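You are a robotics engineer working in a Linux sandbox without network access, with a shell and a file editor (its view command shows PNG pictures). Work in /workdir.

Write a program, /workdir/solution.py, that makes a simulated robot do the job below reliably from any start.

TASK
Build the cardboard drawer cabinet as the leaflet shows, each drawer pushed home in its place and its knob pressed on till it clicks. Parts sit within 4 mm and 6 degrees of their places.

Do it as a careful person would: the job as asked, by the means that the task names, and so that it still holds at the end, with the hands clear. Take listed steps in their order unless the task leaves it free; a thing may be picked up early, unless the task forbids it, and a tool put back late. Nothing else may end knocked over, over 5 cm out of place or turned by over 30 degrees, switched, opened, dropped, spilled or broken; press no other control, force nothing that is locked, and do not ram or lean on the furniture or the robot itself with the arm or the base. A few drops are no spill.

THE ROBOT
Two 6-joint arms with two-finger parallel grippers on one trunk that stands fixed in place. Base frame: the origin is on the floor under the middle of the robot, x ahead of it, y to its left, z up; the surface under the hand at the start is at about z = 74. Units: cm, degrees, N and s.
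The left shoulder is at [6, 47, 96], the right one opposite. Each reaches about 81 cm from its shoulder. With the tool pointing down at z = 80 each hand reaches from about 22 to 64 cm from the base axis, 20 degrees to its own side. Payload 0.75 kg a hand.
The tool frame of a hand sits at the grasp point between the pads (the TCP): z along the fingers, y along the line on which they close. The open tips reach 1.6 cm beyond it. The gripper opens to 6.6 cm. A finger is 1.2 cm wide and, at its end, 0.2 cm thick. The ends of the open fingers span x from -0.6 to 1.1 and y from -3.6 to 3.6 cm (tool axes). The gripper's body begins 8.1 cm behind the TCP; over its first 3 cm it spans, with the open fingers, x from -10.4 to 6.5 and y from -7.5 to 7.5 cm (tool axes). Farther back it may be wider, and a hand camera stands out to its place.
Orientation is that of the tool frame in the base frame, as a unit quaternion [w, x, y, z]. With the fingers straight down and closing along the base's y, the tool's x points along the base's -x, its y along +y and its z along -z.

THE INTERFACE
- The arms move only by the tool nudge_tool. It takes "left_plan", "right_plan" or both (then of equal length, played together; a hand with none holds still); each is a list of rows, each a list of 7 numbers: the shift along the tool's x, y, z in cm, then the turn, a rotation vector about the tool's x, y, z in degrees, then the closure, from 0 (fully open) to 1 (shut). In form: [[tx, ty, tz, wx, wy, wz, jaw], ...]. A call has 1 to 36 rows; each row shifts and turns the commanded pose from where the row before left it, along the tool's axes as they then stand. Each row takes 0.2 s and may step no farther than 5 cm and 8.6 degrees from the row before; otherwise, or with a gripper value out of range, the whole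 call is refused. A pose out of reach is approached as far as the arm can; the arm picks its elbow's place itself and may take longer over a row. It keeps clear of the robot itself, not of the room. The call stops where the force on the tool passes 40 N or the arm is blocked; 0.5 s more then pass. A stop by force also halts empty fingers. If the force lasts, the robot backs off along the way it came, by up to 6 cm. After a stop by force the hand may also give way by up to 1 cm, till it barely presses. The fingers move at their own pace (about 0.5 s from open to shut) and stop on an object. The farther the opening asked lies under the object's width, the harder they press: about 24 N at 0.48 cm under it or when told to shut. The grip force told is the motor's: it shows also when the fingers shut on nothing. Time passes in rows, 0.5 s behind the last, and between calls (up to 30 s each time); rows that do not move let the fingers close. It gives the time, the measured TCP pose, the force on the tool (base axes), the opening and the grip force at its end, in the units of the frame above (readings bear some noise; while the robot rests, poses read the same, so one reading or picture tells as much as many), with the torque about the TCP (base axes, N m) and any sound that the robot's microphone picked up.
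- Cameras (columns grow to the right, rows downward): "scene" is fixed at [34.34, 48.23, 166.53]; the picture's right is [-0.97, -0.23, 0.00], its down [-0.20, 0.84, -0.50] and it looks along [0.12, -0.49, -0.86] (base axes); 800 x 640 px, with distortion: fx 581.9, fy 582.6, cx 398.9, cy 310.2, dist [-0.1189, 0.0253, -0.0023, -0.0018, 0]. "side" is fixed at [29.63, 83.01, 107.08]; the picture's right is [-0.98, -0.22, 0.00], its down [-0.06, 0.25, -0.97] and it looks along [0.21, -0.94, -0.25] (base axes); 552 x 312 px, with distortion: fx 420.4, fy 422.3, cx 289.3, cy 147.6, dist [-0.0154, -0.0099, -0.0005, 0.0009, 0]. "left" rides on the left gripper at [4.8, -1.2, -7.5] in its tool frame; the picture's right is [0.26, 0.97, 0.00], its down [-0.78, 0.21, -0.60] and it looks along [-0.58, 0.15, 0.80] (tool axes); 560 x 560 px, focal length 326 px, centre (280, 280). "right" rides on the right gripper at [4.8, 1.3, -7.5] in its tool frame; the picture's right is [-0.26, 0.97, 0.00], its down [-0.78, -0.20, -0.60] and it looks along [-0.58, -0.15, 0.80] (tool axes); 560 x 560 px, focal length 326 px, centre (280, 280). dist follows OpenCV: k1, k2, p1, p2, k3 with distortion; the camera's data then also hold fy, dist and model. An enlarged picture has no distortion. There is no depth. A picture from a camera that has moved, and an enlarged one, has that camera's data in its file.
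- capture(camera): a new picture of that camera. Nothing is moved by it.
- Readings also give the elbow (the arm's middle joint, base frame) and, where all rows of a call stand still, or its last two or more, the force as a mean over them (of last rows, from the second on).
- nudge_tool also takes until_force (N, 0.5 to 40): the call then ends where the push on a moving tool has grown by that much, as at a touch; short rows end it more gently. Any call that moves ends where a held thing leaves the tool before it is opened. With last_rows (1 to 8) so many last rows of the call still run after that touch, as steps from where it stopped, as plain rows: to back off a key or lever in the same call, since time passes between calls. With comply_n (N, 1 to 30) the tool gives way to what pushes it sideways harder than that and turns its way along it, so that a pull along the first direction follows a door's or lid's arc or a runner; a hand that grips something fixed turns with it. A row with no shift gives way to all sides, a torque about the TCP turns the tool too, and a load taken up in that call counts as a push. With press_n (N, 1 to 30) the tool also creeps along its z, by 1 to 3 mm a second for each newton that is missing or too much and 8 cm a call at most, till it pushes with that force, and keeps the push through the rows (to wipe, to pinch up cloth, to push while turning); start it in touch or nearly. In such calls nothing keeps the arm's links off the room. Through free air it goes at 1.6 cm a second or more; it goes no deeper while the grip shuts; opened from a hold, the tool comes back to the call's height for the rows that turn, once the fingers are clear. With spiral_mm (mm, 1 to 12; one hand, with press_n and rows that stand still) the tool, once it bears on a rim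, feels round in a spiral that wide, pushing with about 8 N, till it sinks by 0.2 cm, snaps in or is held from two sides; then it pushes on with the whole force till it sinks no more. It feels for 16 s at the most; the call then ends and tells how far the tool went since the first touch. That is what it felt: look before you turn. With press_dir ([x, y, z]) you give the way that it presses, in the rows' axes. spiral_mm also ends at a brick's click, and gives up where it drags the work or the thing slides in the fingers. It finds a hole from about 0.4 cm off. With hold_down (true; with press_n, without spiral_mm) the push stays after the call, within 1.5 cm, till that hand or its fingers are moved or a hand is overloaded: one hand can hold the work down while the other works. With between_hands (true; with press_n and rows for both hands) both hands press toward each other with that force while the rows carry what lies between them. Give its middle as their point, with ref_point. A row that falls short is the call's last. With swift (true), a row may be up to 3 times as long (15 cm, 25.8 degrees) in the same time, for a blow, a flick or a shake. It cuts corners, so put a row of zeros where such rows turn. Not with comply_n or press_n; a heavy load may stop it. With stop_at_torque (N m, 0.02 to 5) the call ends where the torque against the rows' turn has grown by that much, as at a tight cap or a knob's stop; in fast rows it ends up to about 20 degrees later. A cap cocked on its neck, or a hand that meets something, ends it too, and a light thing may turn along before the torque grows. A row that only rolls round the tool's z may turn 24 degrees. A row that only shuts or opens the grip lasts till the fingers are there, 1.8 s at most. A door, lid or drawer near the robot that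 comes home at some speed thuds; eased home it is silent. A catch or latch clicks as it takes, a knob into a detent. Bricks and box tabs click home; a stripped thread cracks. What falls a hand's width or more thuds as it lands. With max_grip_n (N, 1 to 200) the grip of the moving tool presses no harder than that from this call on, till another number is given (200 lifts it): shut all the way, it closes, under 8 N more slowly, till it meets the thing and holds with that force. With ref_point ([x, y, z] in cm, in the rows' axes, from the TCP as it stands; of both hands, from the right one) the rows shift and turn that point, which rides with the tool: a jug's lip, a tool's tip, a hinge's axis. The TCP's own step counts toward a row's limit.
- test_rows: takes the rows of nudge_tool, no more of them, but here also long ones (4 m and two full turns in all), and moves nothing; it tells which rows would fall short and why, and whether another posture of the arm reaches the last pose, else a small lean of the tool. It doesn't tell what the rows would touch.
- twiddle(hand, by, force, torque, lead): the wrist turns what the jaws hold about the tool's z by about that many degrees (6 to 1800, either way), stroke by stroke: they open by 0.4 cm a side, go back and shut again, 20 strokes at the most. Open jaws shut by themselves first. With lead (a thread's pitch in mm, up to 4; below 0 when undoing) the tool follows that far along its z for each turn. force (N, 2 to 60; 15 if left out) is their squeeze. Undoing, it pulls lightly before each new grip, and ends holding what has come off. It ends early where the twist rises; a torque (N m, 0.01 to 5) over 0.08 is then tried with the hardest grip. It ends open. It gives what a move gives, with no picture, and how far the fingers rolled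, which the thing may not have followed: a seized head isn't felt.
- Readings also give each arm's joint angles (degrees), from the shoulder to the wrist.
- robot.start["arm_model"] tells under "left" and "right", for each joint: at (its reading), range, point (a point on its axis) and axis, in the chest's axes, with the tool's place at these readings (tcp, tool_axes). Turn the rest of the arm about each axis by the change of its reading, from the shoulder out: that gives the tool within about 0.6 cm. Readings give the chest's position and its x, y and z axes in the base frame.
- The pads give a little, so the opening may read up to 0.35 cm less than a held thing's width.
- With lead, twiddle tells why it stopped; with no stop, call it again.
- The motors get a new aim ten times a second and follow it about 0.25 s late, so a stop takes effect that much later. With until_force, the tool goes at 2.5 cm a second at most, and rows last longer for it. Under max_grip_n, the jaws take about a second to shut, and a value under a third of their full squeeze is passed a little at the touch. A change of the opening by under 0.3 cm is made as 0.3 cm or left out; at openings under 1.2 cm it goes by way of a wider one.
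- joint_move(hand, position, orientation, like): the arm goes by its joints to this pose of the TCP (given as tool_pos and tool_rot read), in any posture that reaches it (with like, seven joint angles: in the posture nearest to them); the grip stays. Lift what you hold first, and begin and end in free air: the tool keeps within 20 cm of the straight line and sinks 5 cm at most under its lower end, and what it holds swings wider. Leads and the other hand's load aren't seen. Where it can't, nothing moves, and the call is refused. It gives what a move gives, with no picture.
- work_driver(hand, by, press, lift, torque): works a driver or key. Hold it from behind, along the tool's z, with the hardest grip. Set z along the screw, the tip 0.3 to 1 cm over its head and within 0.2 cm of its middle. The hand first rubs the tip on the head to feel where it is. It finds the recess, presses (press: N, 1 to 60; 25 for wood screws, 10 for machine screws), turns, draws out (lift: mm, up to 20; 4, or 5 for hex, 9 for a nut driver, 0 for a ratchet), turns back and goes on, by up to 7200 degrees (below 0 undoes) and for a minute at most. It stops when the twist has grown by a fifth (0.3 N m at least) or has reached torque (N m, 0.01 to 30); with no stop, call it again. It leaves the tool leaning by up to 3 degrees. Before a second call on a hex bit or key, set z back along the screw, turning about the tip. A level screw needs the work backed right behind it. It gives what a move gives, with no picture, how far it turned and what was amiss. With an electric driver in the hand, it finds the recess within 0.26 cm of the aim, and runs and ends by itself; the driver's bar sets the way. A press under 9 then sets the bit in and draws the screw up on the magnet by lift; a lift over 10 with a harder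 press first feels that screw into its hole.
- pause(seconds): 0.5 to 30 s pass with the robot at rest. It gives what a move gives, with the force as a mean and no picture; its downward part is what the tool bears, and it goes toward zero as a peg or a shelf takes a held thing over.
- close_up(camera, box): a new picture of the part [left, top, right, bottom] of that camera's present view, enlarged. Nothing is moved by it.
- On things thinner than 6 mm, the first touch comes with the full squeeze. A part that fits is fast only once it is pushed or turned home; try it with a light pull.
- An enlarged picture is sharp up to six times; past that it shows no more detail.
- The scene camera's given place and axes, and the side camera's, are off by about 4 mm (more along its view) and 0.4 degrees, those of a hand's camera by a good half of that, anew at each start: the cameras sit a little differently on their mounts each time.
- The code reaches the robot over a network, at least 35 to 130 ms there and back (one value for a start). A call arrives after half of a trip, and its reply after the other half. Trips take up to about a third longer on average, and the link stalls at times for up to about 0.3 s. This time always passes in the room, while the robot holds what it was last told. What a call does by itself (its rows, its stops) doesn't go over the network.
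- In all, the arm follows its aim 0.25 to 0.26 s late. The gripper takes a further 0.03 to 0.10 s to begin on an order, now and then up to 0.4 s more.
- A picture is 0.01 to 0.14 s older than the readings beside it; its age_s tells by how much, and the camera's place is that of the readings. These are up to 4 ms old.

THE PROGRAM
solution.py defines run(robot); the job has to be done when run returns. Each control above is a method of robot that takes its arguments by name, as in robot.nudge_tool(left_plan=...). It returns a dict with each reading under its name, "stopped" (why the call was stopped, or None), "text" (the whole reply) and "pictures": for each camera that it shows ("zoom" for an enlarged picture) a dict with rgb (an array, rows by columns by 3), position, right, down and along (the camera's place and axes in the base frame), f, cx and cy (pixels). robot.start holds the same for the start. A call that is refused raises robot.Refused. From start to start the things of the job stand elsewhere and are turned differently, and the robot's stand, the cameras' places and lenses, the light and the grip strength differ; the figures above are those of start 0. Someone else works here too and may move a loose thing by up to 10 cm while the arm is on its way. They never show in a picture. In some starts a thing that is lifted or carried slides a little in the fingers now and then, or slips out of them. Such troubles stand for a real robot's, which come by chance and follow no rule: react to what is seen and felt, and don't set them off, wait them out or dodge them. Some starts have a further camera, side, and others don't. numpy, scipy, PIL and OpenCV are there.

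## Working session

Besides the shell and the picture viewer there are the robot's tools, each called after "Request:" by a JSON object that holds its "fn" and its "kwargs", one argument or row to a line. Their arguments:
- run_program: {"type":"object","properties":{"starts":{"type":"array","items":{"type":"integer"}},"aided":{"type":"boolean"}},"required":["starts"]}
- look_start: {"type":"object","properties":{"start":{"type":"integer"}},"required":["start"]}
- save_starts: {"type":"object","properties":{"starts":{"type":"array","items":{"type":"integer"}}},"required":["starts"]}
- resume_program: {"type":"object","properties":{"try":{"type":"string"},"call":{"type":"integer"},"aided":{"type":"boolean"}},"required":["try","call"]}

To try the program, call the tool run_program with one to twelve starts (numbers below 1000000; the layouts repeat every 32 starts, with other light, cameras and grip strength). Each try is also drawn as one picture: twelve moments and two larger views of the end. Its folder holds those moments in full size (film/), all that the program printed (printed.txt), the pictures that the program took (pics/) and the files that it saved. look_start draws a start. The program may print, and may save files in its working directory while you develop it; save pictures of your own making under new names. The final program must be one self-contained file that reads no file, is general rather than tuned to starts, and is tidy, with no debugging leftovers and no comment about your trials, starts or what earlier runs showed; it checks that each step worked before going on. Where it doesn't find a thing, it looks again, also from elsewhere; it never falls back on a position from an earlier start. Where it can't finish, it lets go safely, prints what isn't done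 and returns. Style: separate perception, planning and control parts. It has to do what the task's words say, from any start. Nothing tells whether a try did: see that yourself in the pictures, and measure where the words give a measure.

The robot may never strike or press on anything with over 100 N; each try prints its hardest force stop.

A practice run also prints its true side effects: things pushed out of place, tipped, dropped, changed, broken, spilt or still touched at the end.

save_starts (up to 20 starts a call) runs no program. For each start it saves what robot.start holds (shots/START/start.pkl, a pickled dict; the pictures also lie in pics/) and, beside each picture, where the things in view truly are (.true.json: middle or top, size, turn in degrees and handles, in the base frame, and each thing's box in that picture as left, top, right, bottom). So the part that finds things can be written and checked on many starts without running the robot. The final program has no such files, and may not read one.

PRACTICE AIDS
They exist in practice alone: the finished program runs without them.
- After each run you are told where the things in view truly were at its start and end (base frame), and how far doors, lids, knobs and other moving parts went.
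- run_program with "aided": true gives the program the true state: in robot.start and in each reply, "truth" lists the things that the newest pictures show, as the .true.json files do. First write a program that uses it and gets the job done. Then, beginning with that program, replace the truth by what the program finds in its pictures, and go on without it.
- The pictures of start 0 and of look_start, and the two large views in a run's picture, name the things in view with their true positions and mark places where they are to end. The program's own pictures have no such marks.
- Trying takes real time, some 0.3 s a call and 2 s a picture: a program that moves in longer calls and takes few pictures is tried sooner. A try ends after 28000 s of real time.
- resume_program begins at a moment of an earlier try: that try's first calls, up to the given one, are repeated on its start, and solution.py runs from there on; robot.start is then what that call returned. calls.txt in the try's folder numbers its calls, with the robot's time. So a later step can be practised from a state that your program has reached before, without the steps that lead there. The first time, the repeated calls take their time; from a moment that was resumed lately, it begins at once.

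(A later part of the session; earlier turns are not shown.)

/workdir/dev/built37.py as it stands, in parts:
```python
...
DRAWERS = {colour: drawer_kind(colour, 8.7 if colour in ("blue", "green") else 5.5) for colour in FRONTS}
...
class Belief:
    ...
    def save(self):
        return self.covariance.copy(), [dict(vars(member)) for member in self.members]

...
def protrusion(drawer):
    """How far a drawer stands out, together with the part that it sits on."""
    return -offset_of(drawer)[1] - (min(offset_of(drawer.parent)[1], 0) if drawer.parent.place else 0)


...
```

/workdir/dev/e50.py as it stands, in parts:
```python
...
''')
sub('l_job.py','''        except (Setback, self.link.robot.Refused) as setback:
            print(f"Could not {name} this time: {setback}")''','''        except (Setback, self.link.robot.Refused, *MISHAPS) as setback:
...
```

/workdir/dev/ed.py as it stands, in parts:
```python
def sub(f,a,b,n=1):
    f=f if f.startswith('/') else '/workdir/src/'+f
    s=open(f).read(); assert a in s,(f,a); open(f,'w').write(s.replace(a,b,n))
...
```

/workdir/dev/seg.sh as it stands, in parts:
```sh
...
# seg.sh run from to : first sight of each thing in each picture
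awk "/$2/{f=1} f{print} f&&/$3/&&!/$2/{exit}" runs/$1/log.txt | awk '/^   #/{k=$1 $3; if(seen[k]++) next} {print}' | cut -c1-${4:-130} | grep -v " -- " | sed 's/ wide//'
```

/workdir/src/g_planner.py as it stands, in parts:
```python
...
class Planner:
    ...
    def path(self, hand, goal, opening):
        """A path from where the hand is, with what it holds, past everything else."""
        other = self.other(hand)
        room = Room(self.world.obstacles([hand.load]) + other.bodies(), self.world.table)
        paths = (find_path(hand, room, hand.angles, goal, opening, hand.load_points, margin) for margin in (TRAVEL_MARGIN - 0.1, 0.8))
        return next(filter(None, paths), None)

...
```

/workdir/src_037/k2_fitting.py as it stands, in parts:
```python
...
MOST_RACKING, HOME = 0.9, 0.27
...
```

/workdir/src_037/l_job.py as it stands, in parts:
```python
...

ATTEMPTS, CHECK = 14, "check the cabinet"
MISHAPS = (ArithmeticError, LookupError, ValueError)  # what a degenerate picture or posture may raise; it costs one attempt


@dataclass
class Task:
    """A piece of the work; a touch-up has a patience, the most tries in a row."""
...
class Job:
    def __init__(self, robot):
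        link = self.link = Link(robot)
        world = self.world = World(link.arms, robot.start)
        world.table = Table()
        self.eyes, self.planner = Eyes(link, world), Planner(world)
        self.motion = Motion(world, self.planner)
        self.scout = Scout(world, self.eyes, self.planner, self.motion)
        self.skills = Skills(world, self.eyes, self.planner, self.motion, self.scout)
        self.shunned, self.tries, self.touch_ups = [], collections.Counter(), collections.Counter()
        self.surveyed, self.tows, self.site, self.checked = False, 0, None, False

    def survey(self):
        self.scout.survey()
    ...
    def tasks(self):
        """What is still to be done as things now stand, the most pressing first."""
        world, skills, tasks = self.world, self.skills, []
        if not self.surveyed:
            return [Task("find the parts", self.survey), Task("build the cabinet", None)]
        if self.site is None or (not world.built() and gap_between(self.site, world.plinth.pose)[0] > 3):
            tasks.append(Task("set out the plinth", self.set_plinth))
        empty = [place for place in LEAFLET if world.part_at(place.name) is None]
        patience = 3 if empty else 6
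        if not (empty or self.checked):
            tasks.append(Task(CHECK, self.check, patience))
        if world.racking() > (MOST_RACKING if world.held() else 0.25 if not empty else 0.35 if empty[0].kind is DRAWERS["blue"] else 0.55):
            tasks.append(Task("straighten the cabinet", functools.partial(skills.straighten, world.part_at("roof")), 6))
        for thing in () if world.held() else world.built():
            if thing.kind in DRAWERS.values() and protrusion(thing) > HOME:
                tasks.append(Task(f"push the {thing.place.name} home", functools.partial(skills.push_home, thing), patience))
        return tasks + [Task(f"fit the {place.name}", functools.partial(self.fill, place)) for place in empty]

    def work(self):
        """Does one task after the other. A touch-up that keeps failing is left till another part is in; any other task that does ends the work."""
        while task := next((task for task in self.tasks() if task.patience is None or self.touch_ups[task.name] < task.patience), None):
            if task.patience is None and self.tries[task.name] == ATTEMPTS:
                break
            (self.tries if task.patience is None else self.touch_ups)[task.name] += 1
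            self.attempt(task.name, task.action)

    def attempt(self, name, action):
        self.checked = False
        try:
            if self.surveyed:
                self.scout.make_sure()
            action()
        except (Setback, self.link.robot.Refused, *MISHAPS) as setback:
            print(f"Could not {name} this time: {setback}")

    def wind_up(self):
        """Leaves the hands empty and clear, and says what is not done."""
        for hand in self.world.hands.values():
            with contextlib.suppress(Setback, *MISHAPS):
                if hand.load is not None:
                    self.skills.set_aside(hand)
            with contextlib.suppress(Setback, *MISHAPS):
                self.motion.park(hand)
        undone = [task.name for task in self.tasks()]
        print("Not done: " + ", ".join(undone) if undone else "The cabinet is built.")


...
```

```bash
cd /workdir; for s in 100 101; do echo == $s; tail -42 runs/037_start$s/log.txt | cut -c1-170; done
```

```text
== 100
  TRUTH plinth [50.4, -6.6, 75.7] -91.0 wall[ 9.6 -0.4 11. ] y0 t180; wall[ 3.2 -0.4 11. ] y0 t180; wall[-3.2 -0.4 11. ] y0 t0; wall[-9.6 -0.3 11. ] y-1 t0; wall[ 9.6 -0.
  BELIEF blue[ 0.03 -0.06  0.08] roof[-0.01  0.05 -0.04] red[ 0.01 -0.09 -0.1 ] back[-0.08  0.02  0.04] yellow[ 0.08 -0.32  0.1 ] deck[-0.03  0.14 -0.04] green[ 0.   -0.0
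== check cabinet t=2172 call=1644 real=4933
   #754 left plinth s0.60 n476 c0.77 ok [-0.05 -0.03  0.01] [0.1 0.1 0.2]
   #755 scene plinth s0.59 n156 c0.69 ok [-0.05  0.01 -0.  ] [ 0.  -0.4 -0.3]
   #756 side plinth s0.46 n474 c0.75 ok [ 0.01 -0.02  0.01] [-0.   0.2  0.1]
   #754 left roof s0.56 n424 c0.75 ok [ 0.01  0.09 -0.04] [-0.1 -0.4 -0.3]
   #755 scene roof s0.60 n439 c0.80 ok [ 0.01 -0.   -0.03] [-0.1  0.3  0.3]
   #756 side roof s0.55 n240 c0.69 ok [ 0.02 -0.02  0.01] [-0.1 -0.1  0. ]
   #754 left back s0.56 n37 c0.92 ok [ 0.04 -0.04 -0.  ] [-0.1  0.5  0.1]
   #755 scene back s0.00 n0 c0.00 -- [0. 0. 0.] [0. 0. 0.]
   #756 side back s0.71 n65 c0.87 ok [-0.03  0.   -0.  ] [-0.  -0.2  0.2]
   #754 left deck s0.54 n437 c0.72 ok [ 0.05  0.04 -0.04] [-0.1  0.2 -0. ]
   #755 scene deck s0.52 n167 c0.86 ok [-0.05 -0.01  0.03] [ 0.2  0.1 -0. ]
   #756 side deck s0.50 n308 c0.66 ok [ 0.02 -0.01  0.  ] [-0.1  0.1 -0.1]
   #754 left roof s0.56 n418 c0.75 ok [ 0.01  0.02 -0.01] [ 0.  -0.2 -0.2]
   #755 scene roof s0.60 n440 c0.80 ok [ 0.01  0.01 -0.02] [-0.1  0.3  0.2]
   #756 side roof s0.55 n239 c0.69 ok [ 0.02 -0.01  0.01] [-0.1 -0.1  0. ]
   #754 left back s0.62 n37 c0.93 ok [ 0. -0. -0.] [-0.1  0.   0. ]
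   #755 scene back s0.00 n0 c0.00 -- [0. 0. 0.] [0. 0. 0.]
   #756 side back s0.70 n66 c0.88 ok [-0.01  0.    0.  ] [-0.   0.   0.2]
   #754 left deck s0.53 n440 c0.72 ok [ 0.02  0.01 -0.03] [-0.1  0.2  0.1]
   #755 scene deck s0.52 n167 c0.86 ok [-0.02  0.    0.02] [0.2 0.1 0. ]
   #756 side deck s0.50 n307 c0.66 ok [ 0.01 -0.   -0.  ] [-0.1  0.  -0.1]
   #754 left blue drawer s0.63 n102 c0.63 ok [ 0.1   0.04 -0.06] [ 0.3 -0.1  0.3]
   #755 scene blue drawer s0.69 n118 c0.72 ok [-0.05 -0.03  0.02] [-0.1 -0.  -0.3]
   #756 side blue drawer s0.67 n71 c0.60 ok [-0.02  0.03 -0.01] [ 0.1  0.  -0.1]
   #754 left red drawer s0.55 n104 c0.79 ok [0.05 0.01 0.01] [ 0.2 -0.   0.2]
   #755 scene red drawer s0.54 n77 c0.77 ok [-0.04 -0.07  0.02] [ 0.1 -0.1 -0.3]
   #756 side red drawer s0.48 n59 c0.71 ok [-0.02  0.05 -0.01] [-0.1 -0.1  0.2]
   #754 left yellow drawer s0.54 n87 c0.85 ok [-0.   -0.04  0.06] [-0.2  0.  -0.4]
   #755 scene yellow drawer s0.63 n103 c0.82 ok [0.04 0.02 0.  ] [0.1 0.  0.5]
   #756 side yellow drawer s0.65 n73 c0.81 ok [-0.03  0.02 -0.04] [-0.   0.  -0.1]
   #754 left green drawer s0.56 n71 c0.71 ok [ 0.03  0.02 -0.01] [0.3 0.1 0.6]
   #755 scene green drawer s0.67 n64 c0.86 ok [ 0.02 -0.01 -0.  ] [-0.2 -0.1 -0.9]
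   #756 side green drawer s0.69 n64 c0.71 ok [-0.01  0.01 -0.  ] [0.1 0.1 0.3]
   #754 left white drawer s0.62 n67 c0.87 ok [-0.03 -0.05  0.02] [-0.4 -0.1 -0.3]
   #755 scene white drawer s0.73 n99 c0.88 ok [0.01 0.02 0.02] [0.1 0.  0.5]
   #756 side white drawer s0.75 n60 c0.87 ok [ 0.02 -0.01  0.03] [-0.  -0.  -0.2]
  TRUTH plinth [50.4, -6.6, 75.7] -91.0 wall[ 9.6 -0.4 11. ] y0 t180; wall[ 3.2 -0.4 11. ] y0 t180; wall[-3.2 -0.4 11. ] y0 t0; wall[-9.6 -0.3 11. ] y-1 t0; wall[ 9.6 -0.
  BELIEF blue[ 0.06 -0.06  0.08] roof[ 0.01  0.1  -0.04] red[ 0.01 -0.11 -0.09] back[-0.07  0.05  0.04] yellow[ 0.11 -0.29  0.09] deck[-0.01  0.16 -0.03] green[ 0.03 -0.0
END t=2196 calls=1651 real=4953
== 101
   #699 right roof s0.61 n371 c0.82 ok [-0.1   0.04 -0.1 ] [-0.1  0.2  0.2]
   #700 scene roof s0.54 n452 c0.66 ok [ 0.   -0.   -0.03] [ 0.  -0.1 -0. ]
   #701 side roof s0.55 n337 c0.56 ok [ 0.01 -0.01  0.  ] [-0.1 -0.1 -0. ]
   #699 right back s0.00 n0 c0.00 -- [0. 0. 0.] [0. 0. 0.]
   #700 scene back s0.59 n67 c0.94 ok [-0.01  0.06 -0.02] [ 0.3 -0.5  0.2]
      surprise 27
   #701 side back s0.68 n72 c0.94 ok [-0.02 -0.    0.  ] [-0.   0.1  0.1]
   #699 right deck s0.52 n314 c0.75 ok [-0.03 -0.01  0.02] [-0.1 -0.1  0.1]
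   #700 scene deck s0.52 n332 c0.61 ok [-0.02  0.03  0.  ] [-0.   0.1  0. ]
   #701 side deck s0.44 n291 c0.59 ok [ 0.    0.   -0.01] [0.1 0.  0.1]
   #699 right roof s0.62 n371 c0.80 ok [-0.04  0.02 -0.03] [-0.   0.3  0.2]
   #700 scene roof s0.54 n452 c0.66 ok [ 0.   -0.   -0.02] [ 0.  -0.1 -0. ]
   #701 side roof s0.55 n337 c0.56 ok [ 0.01 -0.01  0.01] [-0.1 -0.1 -0. ]
   #699 right back s0.00 n0 c0.00 -- [0. 0. 0.] [0. 0. 0.]
   #700 scene back s0.64 n67 c0.94 ok [-0.    0.05 -0.02] [ 0.3 -0.5  0.2]
   #701 side back s0.68 n73 c0.94 ok [-0.01 -0.    0.  ] [-0.   0.2  0.1]
   #699 right deck s0.51 n311 c0.76 ok [-0.01 -0.01  0.01] [-0.1 -0.   0.1]
   #700 scene deck s0.52 n331 c0.61 ok [-0.02  0.03  0.  ] [-0.1  0.1  0. ]
   #701 side deck s0.44 n275 c0.59 ok [-0.01  0.01 -0.01] [0.1 0.1 0. ]
   #699 right white drawer s0.71 n94 c0.85 ok [-0.01  0.03 -0.09] [ 0.3  0.2 -0.2]
   #700 scene white drawer s0.69 n107 c0.82 ok [-0.01  0.    0.  ] [ 0.1  0.1 -0.3]
   #701 side white drawer s0.69 n55 c0.84 ok [-0.    0.01 -0.01] [-0.2 -0.  -0.2]
   #699 right red drawer s0.58 n82 c0.84 ok [-0.02  0.01 -0.04] [ 0.2 -0.  -0.6]
   #700 scene red drawer s0.63 n96 c0.79 ok [ 0.05 -0.01  0.04] [ 0.2  0.1 -0.1]
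   #701 side red drawer s0.61 n66 c0.77 ok [0.   0.01 0.03] [-0.  -0.  -0.2]
   #699 right green drawer s0.76 n89 c0.80 ok [-0.01 -0.01  0.  ] [ 0.1  0.  -0.3]
   #700 scene green drawer s0.64 n108 c0.70 ok [ 0.01 -0.01 -0.  ] [ 0.1  0.2 -0.1]
   #701 side green drawer s0.73 n66 c0.79 ok [0.01 0.01 0.01] [0.1 0.1 0.2]
   #699 right yellow drawer s0.57 n84 c0.78 ok [ 0.04 -0.03  0.  ] [0.1 0.  0.2]
   #700 scene yellow drawer s0.56 n105 c0.80 ok [-0.01 -0.01  0.  ] [0.1 0.  0.3]
   #701 side yellow drawer s0.59 n57 c0.82 ok [-0.01  0.02 -0.  ] [-0.2 -0.   0.1]
   #699 right blue drawer s0.62 n84 c0.67 ok [ 0.01  0.03 -0.06] [ 0.2  0.1 -0.2]
   #700 scene blue drawer s0.70 n116 c0.79 ok [0.03 0.02 0.02] [ 0.1  0.  -0.1]
   #701 side blue drawer s0.73 n70 c0.73 ok [-0.01  0.02 -0.01] [0.  0.  0.1]
  TRUTH plinth [48.3, -5.1, 75.7] -90.0 wall[ 9.6 -0.4 11. ] y0 t180; wall[ 3.2 -0.4 11. ] y0 t0; wall[-3.2 -0.4 11. ] y0 t0; wall[-9.6 -0.5 11. ] y0 t0; wall[ 9.6 -0.5  
  BELIEF white[ 0.05 -0.31  0.04] red[-0.04 -0.29  0.02] roof[ 0.01 -0.17 -0.03] green[-0.01 -0.21  0.09] back[-0.12  0.03  0.11] deck[ 0.02  0.05 -0.  ] yellow[-0.   -0.
== push white drawer home t=2230 call=1527 real=4953
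 push_home white drawer t=2230 call=1527 real=4953
 clear_way white drawer white drawer  t=2230 call=1527 real=4953
  TRUTH plinth [48.3, -5.1, 75.7] -90.0 wall[ 9.6 -0.4 11. ] y0 t180; wall[ 3.2 -0.4 11. ] y0 t0; wall[-3.2 -0.4 11. ] y0 t0; wall[-9.6 -0.5 11. ] y0 t0; wall[ 9.6 -0.5  
  BELIEF white[ 0.05 -0.31  0.04] red[-0.04 -0.29  0.02] roof[ 0.01 -0.17 -0.03] green[-0.01 -0.21  0.09] back[-0.12  0.03  0.11] deck[ 0.02  0.05 -0.  ] yellow[-0.   -0.
END t=2230 calls=1527 real=4953
```

```bash
cd /workdir; for s in 100 101 96 103 110 115 118 124; do echo == $s; grep -E "^== |TRUTH|BELIEF|SETBACK|push_home" runs/037_start$s/log.txt | awk '/white knob/{f=1} f' | sed -E 's/wall\[[^]]*\] y-?[0-9]+ t[0-9]+; //g' | cut -c1-420 | tail -$([ $s = 100 -o $s = 101 ] && echo 30 || echo 2); done; sed -n 1,40p src/k2_fitting.py
```

```text
== 100
  TRUTH plinth [50.4, -6.6, 75.7] -91.0 back[-0.1  4.5  7.9] y0 t0; deck[ 0.  -0.6  8.1] y0 t0; roof[ 0.  -0.1 14.8] y0 t0; blue[-4.8 -1.1  4.6] y0 t90; green[ 4.8 -1.1  4.6] y-1 t90; red[-6.4 -1.2 10.7] y-1 t90; yellow[ 0.  -1.2 10.8] y0 t90; white[ 6.4 -1.3 10.8] y0 t90
  BELIEF blue[ 0.02 -0.05  0.06] roof[ 0.   -0.01 -0.05] red[ 0.03 -0.28 -0.03] back[-0.05  0.    0.04] yellow[ 0.09 -0.27  0.04] deck[-0.02  0.15 -0.  ] green[-0.   -0.03  0.07] white[ 0.12 -0.27 -0.  ]
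== push red drawer home t=1965 call=1515 real=4633
 push_home red drawer t=1965 call=1515 real=4633
  TRUTH plinth [50.4, -6.6, 75.7] -91.0 back[-0.1  4.5  7.9] y0 t0; deck[ 0.  -0.6  8.1] y0 t0; roof[ 0.  -0.1 14.8] y0 t0; blue[-4.8 -1.1  4.6] y0 t90; green[ 4.8 -1.1  4.6] y-1 t90; red[-6.4 -1.2 10.7] y-1 t90; yellow[ 0.  -1.2 10.8] y0 t90; white[ 6.4 -1.3 10.8] y0 t90
  BELIEF blue[ 0.01 -0.04  0.06] roof[-0.01 -0.01 -0.05] red[ 0.01 -0.29 -0.15] back[-0.07  0.03  0.04] yellow[ 0.09 -0.27  0.04] deck[-0.03  0.15 -0.04] green[-0.01 -0.03  0.07] white[ 0.12 -0.26  0.  ]
== check cabinet t=1990 call=1535 real=4680
  TRUTH plinth [50.4, -6.6, 75.7] -91.0 back[-0.1  4.5  7.9] y0 t0; deck[ 0.  -0.6  8.1] y0 t0; roof[ 0.  -0.1 14.8] y0 t0; blue[-4.8 -1.1  4.6] y0 t90; green[ 4.8 -1.1  4.6] y-1 t90; red[-6.4 -1.2 10.7] y-1 t90; yellow[ 0.  -1.2 10.8] y0 t90; white[ 6.4 -1.3 10.8] y0 t90
  BELIEF blue[ 0.01 -0.06  0.08] roof[ 0.03 -0.02 -0.05] red[ 0.05 -0.28 -0.11] back[-0.05 -0.01  0.04] yellow[ 0.09 -0.28  0.04] deck[-0.02  0.15 -0.01] green[ 0.   -0.04  0.07] white[ 0.22 -0.29  0.01]
== push red drawer home t=2025 call=1549 real=4728
 push_home red drawer t=2025 call=1549 real=4728
  TRUTH plinth [50.4, -6.6, 75.7] -91.0 back[-0.1  4.6  7.9] y0 t0; deck[ 0.  -0.6  8.1] y0 t0; roof[ 0.   0.  14.8] y0 t0; blue[-4.8 -1.1  4.6] y0 t90; green[ 4.8 -1.1  4.6] y-1 t90; red[-6.4 -1.  10.7] y0 t90; yellow[ 0.  -1.2 10.8] y0 t90; white[ 6.4 -1.3 10.8] y0 t90
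  BELIEF blue[ 0.01 -0.06  0.07] roof[-0.    0.09 -0.03] red[-0.03 -0.13 -0.14] back[-0.06  0.06  0.04] yellow[ 0.09 -0.29  0.05] deck[-0.05  0.17 -0.05] green[-0.   -0.04  0.07] white[ 0.22 -0.29  0.02]
== check cabinet t=2054 call=1573 real=4787
  TRUTH plinth [50.4, -6.6, 75.7] -91.0 back[-0.1  4.6  7.9] y0 t0; deck[ 0.  -0.6  8.1] y0 t0; roof[ 0.   0.  14.8] y0 t0; blue[-4.8 -1.1  4.6] y0 t90; green[ 4.8 -1.1  4.6] y-1 t90; red[-6.4 -1.  10.7] y0 t90; yellow[ 0.  -1.2 10.8] y0 t90; white[ 6.4 -1.3 10.8] y0 t90
  BELIEF blue[ 0.03 -0.06  0.08] roof[-0.    0.08 -0.04] red[ 0.   -0.11 -0.12] back[-0.05  0.03  0.04] yellow[ 0.11 -0.28  0.05] deck[-0.03  0.15 -0.02] green[-0.   -0.04  0.07] white[ 0.16 -0.29  0.03]
== push yellow drawer home t=2087 call=1585 real=4821
 push_home yellow drawer t=2087 call=1585 real=4821
  TRUTH plinth [50.4, -6.6, 75.7] -91.0 back[-0.1  4.6  7.9] y0 t0; deck[ 0.  -0.6  8.1] y0 t0; roof[ 0.   0.  14.8] y0 t0; blue[-4.8 -1.1  4.6] y0 t90; green[ 4.8 -1.1  4.6] y-1 t90; red[-6.4 -1.  10.7] y0 t90; yellow[ 0.  -1.2 10.8] y0 t90; white[ 6.4 -1.3 10.8] y0 t90
  BELIEF blue[ 0.03 -0.05  0.08] roof[-0.01  0.07 -0.04] red[ 0.   -0.1  -0.12] back[-0.08  0.04  0.04] yellow[ 0.1  -0.28  0.06] deck[-0.03  0.16 -0.04] green[ 0.   -0.03  0.07] white[ 0.16 -0.28  0.03]
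== check cabinet t=2115 call=1610 real=4863
  TRUTH plinth [50.4, -6.6, 75.7] -91.0 back[-0.1  4.6  7.9] y0 t0; deck[ 0.  -0.6  8.1] y0 t0; roof[ 0.   0.  14.8] y0 t0; blue[-4.8 -1.1  4.6] y0 t90; green[ 4.8 -1.1  4.6] y-1 t90; red[-6.4 -1.  10.7] y0 t90; yellow[ 0.  -1.2 10.8] y0 t90; white[ 6.4 -1.3 10.8] y0 t90
  BELIEF blue[ 0.03 -0.07  0.08] roof[ 0.    0.08 -0.04] red[ 0.01 -0.09 -0.1 ] back[-0.06  0.04  0.04] yellow[ 0.09 -0.29  0.06] deck[-0.03  0.15 -0.03] green[ 0.   -0.04  0.07] white[ 0.13 -0.28  0.03]
== push yellow drawer home t=2147 call=1622 real=4898
 push_home yellow drawer t=2147 call=1622 real=4898
  TRUTH plinth [50.4, -6.6, 75.7] -91.0 back[-0.1  4.6  7.9] y0 t0; deck[ 0.  -0.6  8.1] y0 t0; roof[ 0.   0.  14.8] y0 t0; blue[-4.8 -1.1  4.6] y0 t90; green[ 4.8 -1.1  4.6] y-1 t90; red[-6.4 -1.  10.7] y0 t90; yellow[ 0.  -1.2 10.8] y0 t90; white[ 6.4 -1.3 10.8] y0 t90
  BELIEF blue[ 0.03 -0.06  0.08] roof[-0.01  0.05 -0.04] red[ 0.01 -0.09 -0.1 ] back[-0.08  0.02  0.04] yellow[ 0.08 -0.32  0.1 ] deck[-0.03  0.14 -0.04] green[ 0.   -0.04  0.07] white[ 0.13 -0.27  0.03]
== check cabinet t=2172 call=1644 real=4933
  TRUTH plinth [50.4, -6.6, 75.7] -91.0 back[-0.1  4.6  7.9] y0 t0; deck[ 0.  -0.6  8.1] y0 t0; roof[ 0.   0.  14.8] y0 t0; blue[-4.8 -1.1  4.6] y0 t90; green[ 4.8 -1.1  4.6] y-1 t90; red[-6.4 -1.  10.7] y0 t90; yellow[ 0.  -1.2 10.8] y0 t90; white[ 6.4 -1.3 10.8] y0 t90
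  BELIEF blue[ 0.06 -0.06  0.08] roof[ 0.01  0.1  -0.04] red[ 0.01 -0.11 -0.09] back[-0.07  0.05  0.04] yellow[ 0.11 -0.29  0.09] deck[-0.01  0.16 -0.03] green[ 0.03 -0.02  0.07] white[ 0.13 -0.29  0.03]
== 101
== white knob t=2034 call=1408 real=4609
  TRUTH plinth [48.3, -5.1, 75.7] -90.0 back[-0.1  4.7  7.9] y0 t2; deck[ 0.  -0.4  8.1] y0 t0; roof[-0.1  0.3 14.8] y0 t0; blue[-4.9 -1.1  4.6] y0 t90; green[ 4.8 -1.2  4.6] y-1 t90; red[-6.4 -1.1 10.8] y1 t90; yellow[-0.1 -0.9 10.8] y1 t90; white[ 6.5 -0.8 10.8] y1 t90
  BELIEF white[0.12 0.04 0.05] red[-0.07 -0.17 -0.01] roof[-0.03  0.48 -0.  ] green[ 0.03 -0.25  0.08] back[0.16 0.38 0.1 ] deck[-0.11  0.12 -0.01] yellow[-0.13 -0.19  0.07] blue[-0.16 -0.12  0.14]
== check cabinet t=2124 call=1468 real=4804
  TRUTH plinth [48.3, -5.1, 75.7] -90.0 back[-0.1  4.7  7.9] y0 t2; deck[ 0.  -0.4  8.1] y0 t0; roof[-0.1  0.3 14.8] y0 t0; blue[-4.9 -1.1  4.6] y0 t90; green[ 4.8 -1.2  4.6] y-1 t90; red[-6.4 -1.1 10.8] y1 t90; yellow[-0.1 -0.9 10.8] y1 t90; white[ 6.5 -0.8 10.8] y1 t90
  BELIEF white[ 0.09 -0.06  0.04] red[-0.03 -0.25  0.01] roof[-0.07  0.37 -0.01] green[ 0.   -0.19  0.08] back[-0.01  0.31  0.1 ] deck[-0.02  0.28  0.01] yellow[ 0.   -0.11  0.07] blue[-0.12 -0.05  0.11]
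== straighten cabinet t=2159 call=1480 real=4840
  TRUTH plinth [48.3, -5.1, 75.7] -90.0 back[-0.1  4.5  7.9] y0 t1; deck[ 0.  -0.7  8.1] y0 t0; roof[ 0.  -0.2 14.8] y0 t0; blue[-4.9 -1.1  4.6] y0 t90; green[ 4.8 -1.2  4.6] y-1 t90; red[-6.4 -1.3 10.8] y0 t90; yellow[ 0.1 -1.3 10.8] y0 t90; white[ 6.5 -1.3 10.8] y0 t90
  BELIEF white[ 0.09 -0.06  0.04] red[-0.04 -0.25  0.01] roof[ 0.01 -0.15 -0.04] green[-0.   -0.18  0.08] back[-0.07  0.05  0.11] deck[ 0.01  0.05 -0.  ] yellow[ 0.   -0.11  0.07] blue[-0.12 -0.05  0.11]
== check cabinet t=2196 call=1515 real=4921
  TRUTH plinth [48.3, -5.1, 75.7] -90.0 back[-0.1  4.5  7.9] y0 t1; deck[ 0.  -0.7  8.1] y0 t0; roof[ 0.  -0.2 14.8] y0 t0; blue[-4.9 -1.1  4.6] y0 t90; green[ 4.8 -1.2  4.6] y-1 t90; red[-6.4 -1.3 10.8] y0 t90; yellow[ 0.1 -1.3 10.8] y0 t90; white[ 6.5 -1.3 10.8] y0 t90
  BELIEF white[ 0.05 -0.31  0.04] red[-0.04 -0.29  0.02] roof[ 0.01 -0.17 -0.03] green[-0.01 -0.21  0.09] back[-0.12  0.03  0.11] deck[ 0.02  0.05 -0.  ] yellow[-0.   -0.3   0.07] blue[-0.12 -0.07  0.1 ]
== push white drawer home t=2230 call=1527 real=4953
 push_home white drawer t=2230 call=1527 real=4953
  TRUTH plinth [48.3, -5.1, 75.7] -90.0 back[-0.1  4.5  7.9] y0 t1; deck[ 0.  -0.7  8.1] y0 t0; roof[ 0.  -0.2 14.8] y0 t0; blue[-4.9 -1.1  4.6] y0 t90; green[ 4.8 -1.2  4.6] y-1 t90; red[-6.4 -1.3 10.8] y0 t90; yellow[ 0.1 -1.3 10.8] y0 t90; white[ 6.5 -1.3 10.8] y0 t90
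  BELIEF white[ 0.05 -0.31  0.04] red[-0.04 -0.29  0.02] roof[ 0.01 -0.17 -0.03] green[-0.01 -0.21  0.09] back[-0.12  0.03  0.11] deck[ 0.02  0.05 -0.  ] yellow[-0.   -0.3   0.07] blue[-0.12 -0.07  0.1 ]
== 96
  TRUTH plinth [50.6, -2.2, 75.7] -90.0 back[0.1 4.5 7.9] y-1 t0; deck[-0.1 -0.6  8.1] y-1 t0; roof[-0.1  0.  14.8] y-1 t0; blue[-4.8 -1.1  4.6] y0 t90; green[ 4.7 -1.1  4.6] y0 t90; red[-6.5 -1.1 10.8] y-1 t90; yellow[-0.2 -1.2 10.8] y-1 t90; white[ 6.2 -1.2 10.8] y-1 t90
  BELIEF back[-0.04 -0.02  0.05] white[-0.06 -0.25  0.06] deck[-0.11  0.08  0.04] red[-0.01 -0.23  0.02] green[-0.14 -0.08  0.12] yellow[-0.08 -0.24  0.06] roof[-0.09 -0.02 -0.01] blue[-0.07 -0.15  0.12]
== 103
  TRUTH plinth [48.5, -6.9, 75.7] -100.0 back[0.  4.5 7.9] y0 t180; deck[-0.1 -0.6  8.1] y0 t0; roof[-0.1  0.1 14.8] y0 t0; blue[-5.  -1.2  4.6] y0 t90; green[ 4.6 -1.3  4.6] y0 t90; red[-6.6 -1.2 10.8] y0 t90; yellow[-0.2 -1.2 10.8] y0 t90; white[ 6.2 -1.1 10.8] y0 t90
  BELIEF back[ 0.03  0.01 -0.07] deck[-0.03  0.11  0.03] white[-0.11 -0.16  0.05] yellow[-0.08 -0.22  0.08] roof[-0.07  0.15 -0.01] green[-0.17 -0.21  0.11] red[-0.15 -0.2   0.04] blue[-0.17 -0.16  0.14]
== 110
  TRUTH plinth [50.5, -1.9, 75.7] -89.0 back[-0.   4.5  7.9] y0 t0; deck[-0.  -0.6  8.1] y0 t0; roof[-0.  -0.1 14.8] y0 t0; blue[-4.8 -1.1  4.6] y0 t90; green[ 4.8 -1.1  4.6] y0 t90; red[-6.3 -1.2 10.8] y0 t90; yellow[ 0.1 -1.2 10.8] y0 t90; white[ 6.4 -1.2 10.8] y0 t90
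  BELIEF deck[-0.01  0.06  0.02] green[-0.03 -0.06  0.1 ] red[ 0.07 -0.22  0.07] back[-0.02 -0.01  0.03] white[ 0.05 -0.23  0.05] roof[-0.03 -0.07 -0.  ] blue[-0.1  -0.08  0.14] yellow[ 0.06 -0.2   0.08]
== 115
  TRUTH plinth [50.4, -7.2, 75.7] -91.0 back[0.  4.6 7.9] y0 t0; deck[ 0.  -0.7  8.1] y0 t0; roof[ 0.1  0.  14.8] y0 t0; blue[-4.7 -1.1  4.6] y0 t90; green[ 4.9 -1.1  4.6] y0 t90; red[-6.3 -1.1 10.8] y0 t90; yellow[ 0.1 -1.1 10.8] y0 t90; white[ 6.5 -1.1 10.8] y0 t90
  BELIEF yellow[-0.01 -0.06  0.05] white[ 0.05 -0.07  0.07] back[-0.05  0.08  0.03] red[ 0.05 -0.06  0.08] green[ 0.06 -0.09  0.11] roof[ 0.02  0.01 -0.02] deck[-0.    0.    0.01] blue[ 0.07 -0.07  0.1 ]
== 118
  TRUTH plinth [49.9, -8.4, 75.7] -95.0 back[0.1 4.5 7.9] y0 t0; deck[-0.  -0.7  8.1] y0 t0; roof[ 0.1  0.  14.8] y0 t0; blue[-4.9 -1.1  4.6] y0 t90; green[ 4.8 -1.2  4.6] y-1 t90; red[-6.5 -1.1 10.8] y0 t90; yellow[-0.1 -1.1 10.8] y0 t90; white[ 6.5 -1.1 10.8] y0 t90
  BELIEF back[ 0.1   0.08 -0.01] red[-0.11 -0.13  0.06] white[ 0.14 -0.14  0.09] yellow[ 0.06 -0.09  0.12] roof[ 0.1   0.14 -0.02] green[ 0.01 -0.07  0.1 ] deck[-0.03  0.11 -0.02] blue[-0.14 -0.06  0.09]
== 124
  TRUTH plinth [46.4, -6.4, 75.7] -91.0 back[-0.2  4.6  7.9] y0 t0; deck[-0.1 -0.6  8.1] y0 t0; roof[-0.   0.1 14.8] y0 t0; blue[-4.9 -1.2  4.6] y1 t90; green[ 4.7 -1.1  4.6] y0 t90; red[-6.5 -1.1 10.8] y0 t90; yellow[-0.2 -1.  10.8] y0 t90; white[ 6.5 -1.1 10.8] y0 t90
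  BELIEF deck[-0.02  0.09  0.01] back[-0.1   0.08  0.09] white[ 0.13 -0.11  0.08] roof[ 0.03  0.13 -0.03] green[-0.06 -0.08  0.12] red[-0.01 -0.09  0.06] yellow[-0.1  -0.05  0.04] blue[-0.12 -0.08  0.09]
from k_skills import *  # dev

# =============================================================================
# Control, part 5: fitting the parts into the cabinet
# =============================================================================

# How far (x, y, z, degrees) a part can be from its place and yet be seated. A drawer may still have to be pushed home.
SEATED = {BACK: (0.36, 1.0, 0.36, 6.5), WALL: (0.36, 0.65, 0.36, 4.5), DECK: (0.4, 0.45, 0.33, 4.0), ROOF: (0.8, 1.3, 0.28, 4.0)}
SEATED |= {kind: (0.4, 5.4, 0.38, 4.5) for kind in DRAWERS.values()}
HOLDING_FORCES, PRESSING_FORCES = (16, 22, 25), (3, 5, 7, 9, 11, 13, 15)
FEELING_SPOTS = [0.07 * math.sqrt(n) * rotation(Y * n * 137.5 * DEG) @ X for n in range(12)]
MOST_RACKING, HOME = 0.9, 0.27


class Insertion:
    """A held part on its way into its place. Points are shifts from that place, in its host's axes."""

    def __init__(self, thing, place, host, stroke, cameras):
        self.thing, self.place, self.host, self.stroke, self.cameras = thing, place, host, stroke, cameras
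        self.hand, self.landmarks, self.spots = stroke.hand, None, itertools.cycle(FEELING_SPOTS)
        self.look, self.gate, self.release = np.array(stroke.entry[1:])
        self.way = np.rint(unit(self.release - self.gate))
        ahead = apply(stroke.part, thing.kind.points) @ self.way
        self.front = thing.kind.points[ahead > ahead.max() - 0.5].mean(0)

    @property
    def direction(self):
        return self.host.pose[:3, :3] @ self.way

    @property
    def gauge(self):
        """What counts when aiming: where the part's leading end is across the way."""
        return gauge(apply(self.thing.local, self.front), np.clip(0.7 * self.thing.shape.radius, 1.5, 6), self.direction @ self.hand.pose[:3, :3])

    def tool_at(self, point):
        return self.host.pose @ pose(point) @ self.stroke.part @ inverse(self.thing.local)

    def miss(self, point):
        """The shift that would bring the part's leading end to the point."""
        return point + apply(self.stroke.part - inverse(self.host.pose) @ self.thing.pose, self.front)
```

```bash
cd /workdir; python - <<'E'
from PIL import Image
import glob,re
f=sorted(glob.glob('runs/037_start104/pics/*right.png'),key=lambda p:int(re.search(r'/(\d+)_',p)[1]))
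print(f[-3:])
f2=sorted(glob.glob('runs/037_start104/pics/*scene.png'),key=lambda p:int(re.search(r'/(\d+)_',p)[1]))
print(f2[-3:])
im=Image.open('runs/037_start104/film/11_2282s.png'); print(im.size)
a=Image.open(f2[-1]).convert('RGB'); b=Image.open(f[-1]).convert('RGB')
o=Image.new('RGB',(a.width+b.width,640)); o.paste(a,(0,0)); o.paste(b,(a.width,0)); o.save('v/m.png')
E
```

```text
['runs/037_start104/pics/045_right.png', 'runs/037_start104/pics/212_right.png', 'runs/037_start104/pics/1390_right.png']
['runs/037_start104/pics/000_scene.png']
(640, 400)
```

View /workdir/v/m.png

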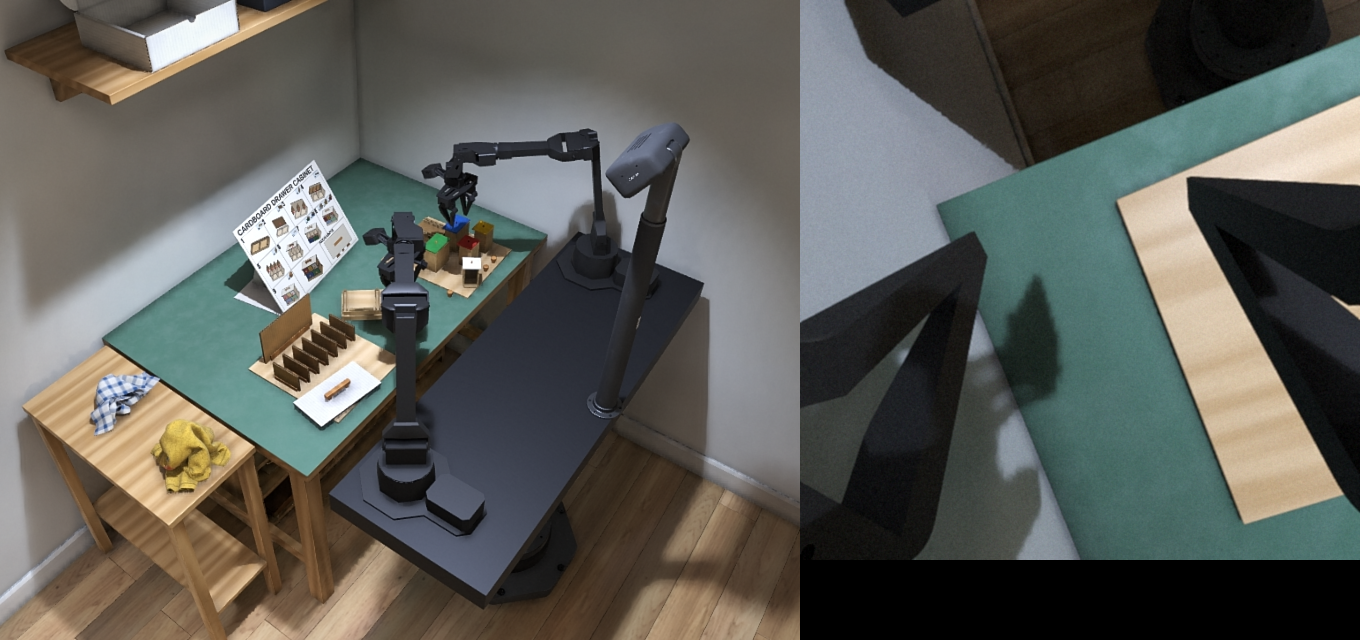

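```bash
cd /workdir; grep -n "time\.\(time\|monotonic\|perf\)" dev/hooks.py | head -4; python - <<'E'
import sys
sys.path.insert(0,'dev')
from ed import *
f='l_job.py'
sub(f,'''ATTEMPTS, CHECK = 14, "check the cabinet"
MISHAPS = (ArithmeticError, LookupError, ValueError)  # what a degenerate picture or posture may raise; it costs one attempt
''','''ATTEMPTS, CHECK = 14, "check the cabinet"
TIME_ALLOWED = 5900  # seconds of real time, after which no further task is begun
MISHAPS = (ArithmeticError, AttributeError, LookupError, TypeError, ValueError, cv2.error)  # what a degenerate picture or posture may raise
''')
sub(f,'''        self.surveyed, self.tows, self.site, self.checked = False, 0, None, False
''','''        self.surveyed, self.tows, self.site, self.checked = False, 0, None, False
        self.setbacks, self.deadline = (Setback, robot.Refused, *MISHAPS), time.time() + TIME_ALLOWED
''')
sub(f,'''            if thing.kind in DRAWERS.values() and protrusion(thing) > HOME:
                tasks.append(Task(f"push the {thing.place.name} home", functools.partial(skills.push_home, thing), patience))
''','''            name = f"push the {thing.place.name} home"
            if thing.kind in DRAWERS.values() and protrusion(thing) > min(HOME + 0.05 * self.touch_ups[name], NEARLY_HOME):
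                tasks.append(Task(name, functools.partial(skills.push_home, thing), patience))
''')
sub(f,'''            if task.patience is None and self.tries[task.name] == ATTEMPTS:
''','''            if time.time() > self.deadline or (task.patience is None and self.tries[task.name] == ATTEMPTS):
''')
sub(f,'''        except (Setback, self.link.robot.Refused, *MISHAPS) as setback:''','''        except self.setbacks as setback:''')
sub(f,'''            with contextlib.suppress(Setback, *MISHAPS):
                if hand.load''','''            with contextlib.suppress(*self.setbacks):
                if hand.load''')
sub(f,'''            with contextlib.suppress(Setback, *MISHAPS):
                self.motion''','''            with contextlib.suppress(*self.setbacks):
                self.motion''')
sub('k2_fitting.py','MOST_RACKING, HOME = 0.9, 0.27','MOST_RACKING, HOME, NEARLY_HOME = 0.9, 0.27, 0.35')
E
grep -n "def built" -A4 src/*.py; grep -n "self.link" src/l_job.py; python dev/build.py; wc solution.py; sed -n 1,50p solution.py; grep -n "# dev\|print(\|open(\|pickle\|truth\|TODO\|debug" solution.py; cat dev/build.py
```

```text
61:    LOG=open('log.txt','a'); os.makedirs('o',exist_ok=True); S['truth']=robot.start.get('truth'); S['t0']=time.time()
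66:                if time.time()-S['t0']>S.get('limit',1e9) or os.path.exists('/workdir/dev/STOP') or os.path.exists('STOP'): raise Done
78:        t=time.time(); s=sight(self,view,thing,*a,**k); d=M.step_between(T0@M.pose(thing.shape.middle),s.fit.pose@M.pose(thing.shape.middle))
106:            log('%s%s'%(indent,name),*[x.name if hasattr(x,'name') else x.side if hasattr(x,'side') else x.kind.name if hasattr(x,'kind') else '' for x in a],'t=%.0f call=%d real=%.0f'%(S['t'],S['calls'],time.time()-S['t0']))
src/d_belief.py:261:    def built(self):
src/d_belief.py-262-        return [thing for thing in self.things if thing.place is not None]
src/d_belief.py-263-
src/d_belief.py-264-    def frame(self):
src/d_belief.py-265-        """The parts of the cabinet's frame that can move a little on the plinth."""
23:        link = self.link = Link(robot)
3642 lines
  3642  22815 193863 solution.py
"""Builds the cardboard drawer cabinet of the leaflet with two arms.

The file has four layers, each resting on those before it:

  models      poses, the shapes and places of the parts, the arms' kinematics
  perception  edge fitting, a belief over all poses with its doubts, the search for loose parts
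  planning    grasps, routes from hand to hand, paths, viewpoints, the site of the cabinet
  control     soft-joint servoing, the skills of picking and fitting, and the job's order
"""

import collections
import contextlib
import functools
import heapq
import itertools
import math
import re
import time
from dataclasses import dataclass, field, replace

import cv2
import numpy as np
from scipy import ndimage
from scipy.sparse import csgraph
from scipy.spatial import cKDTree
from scipy.spatial.transform import Rotation

# =============================================================================
# Geometry: poses are 4 x 4 matrices, lengths are in cm
# =============================================================================

X, Y, Z = np.eye(3)
DEG = math.pi / 180


def unit(v):
    v = np.asarray(v, float)
    return v / np.maximum(np.linalg.norm(v, axis=-1, keepdims=True), 1e-12)


def pose(position=(0, 0, 0), rotation=None):
    T = np.eye(4)
    T[:3, 3] = position
    if rotation is not None:
        T[:3, :3] = rotation
    return T


def shift(x=0.0, y=0.0, z=0.0):
    return pose((x, y, z))
1245:        under = self.footprint(shape, T)
1254:    def footprint(self, shape, T):
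1263:            under = self.footprint(shape, T)
1272:            free &= ~self.footprint(shape, T)
3625:            print(f"Could not {name} this time: {setback}")
3636:        print("Not done: " + ", ".join(undone) if undone else "The cabinet is built.")
"""joins the modules into one file:  python dev/build.py [target]"""
import sys,re
ORDER='a_geometry b_parts f_kinematics c_edges d_belief e_search e1_search e2_eyes g_planner g2_site h_control i_motion j_scout k_skills k2_fitting l_job'.split()
head=open('/workdir/dev/head.txt').read()
out=[head.rstrip('\n')]
for m in ORDER:
    t=''.join(l for l in open('/workdir/src/%s.py'%m) if not l.rstrip().endswith('# dev')).strip('\n')
    out.append(t)
text=out[0]+'\n\n'+'\n\n\n'.join(out[1:])+'\n'
open(sys.argv[1] if len(sys.argv)>1 else '/workdir/solution.py','w').write(text)
print(len(text.splitlines()),'lines')
```

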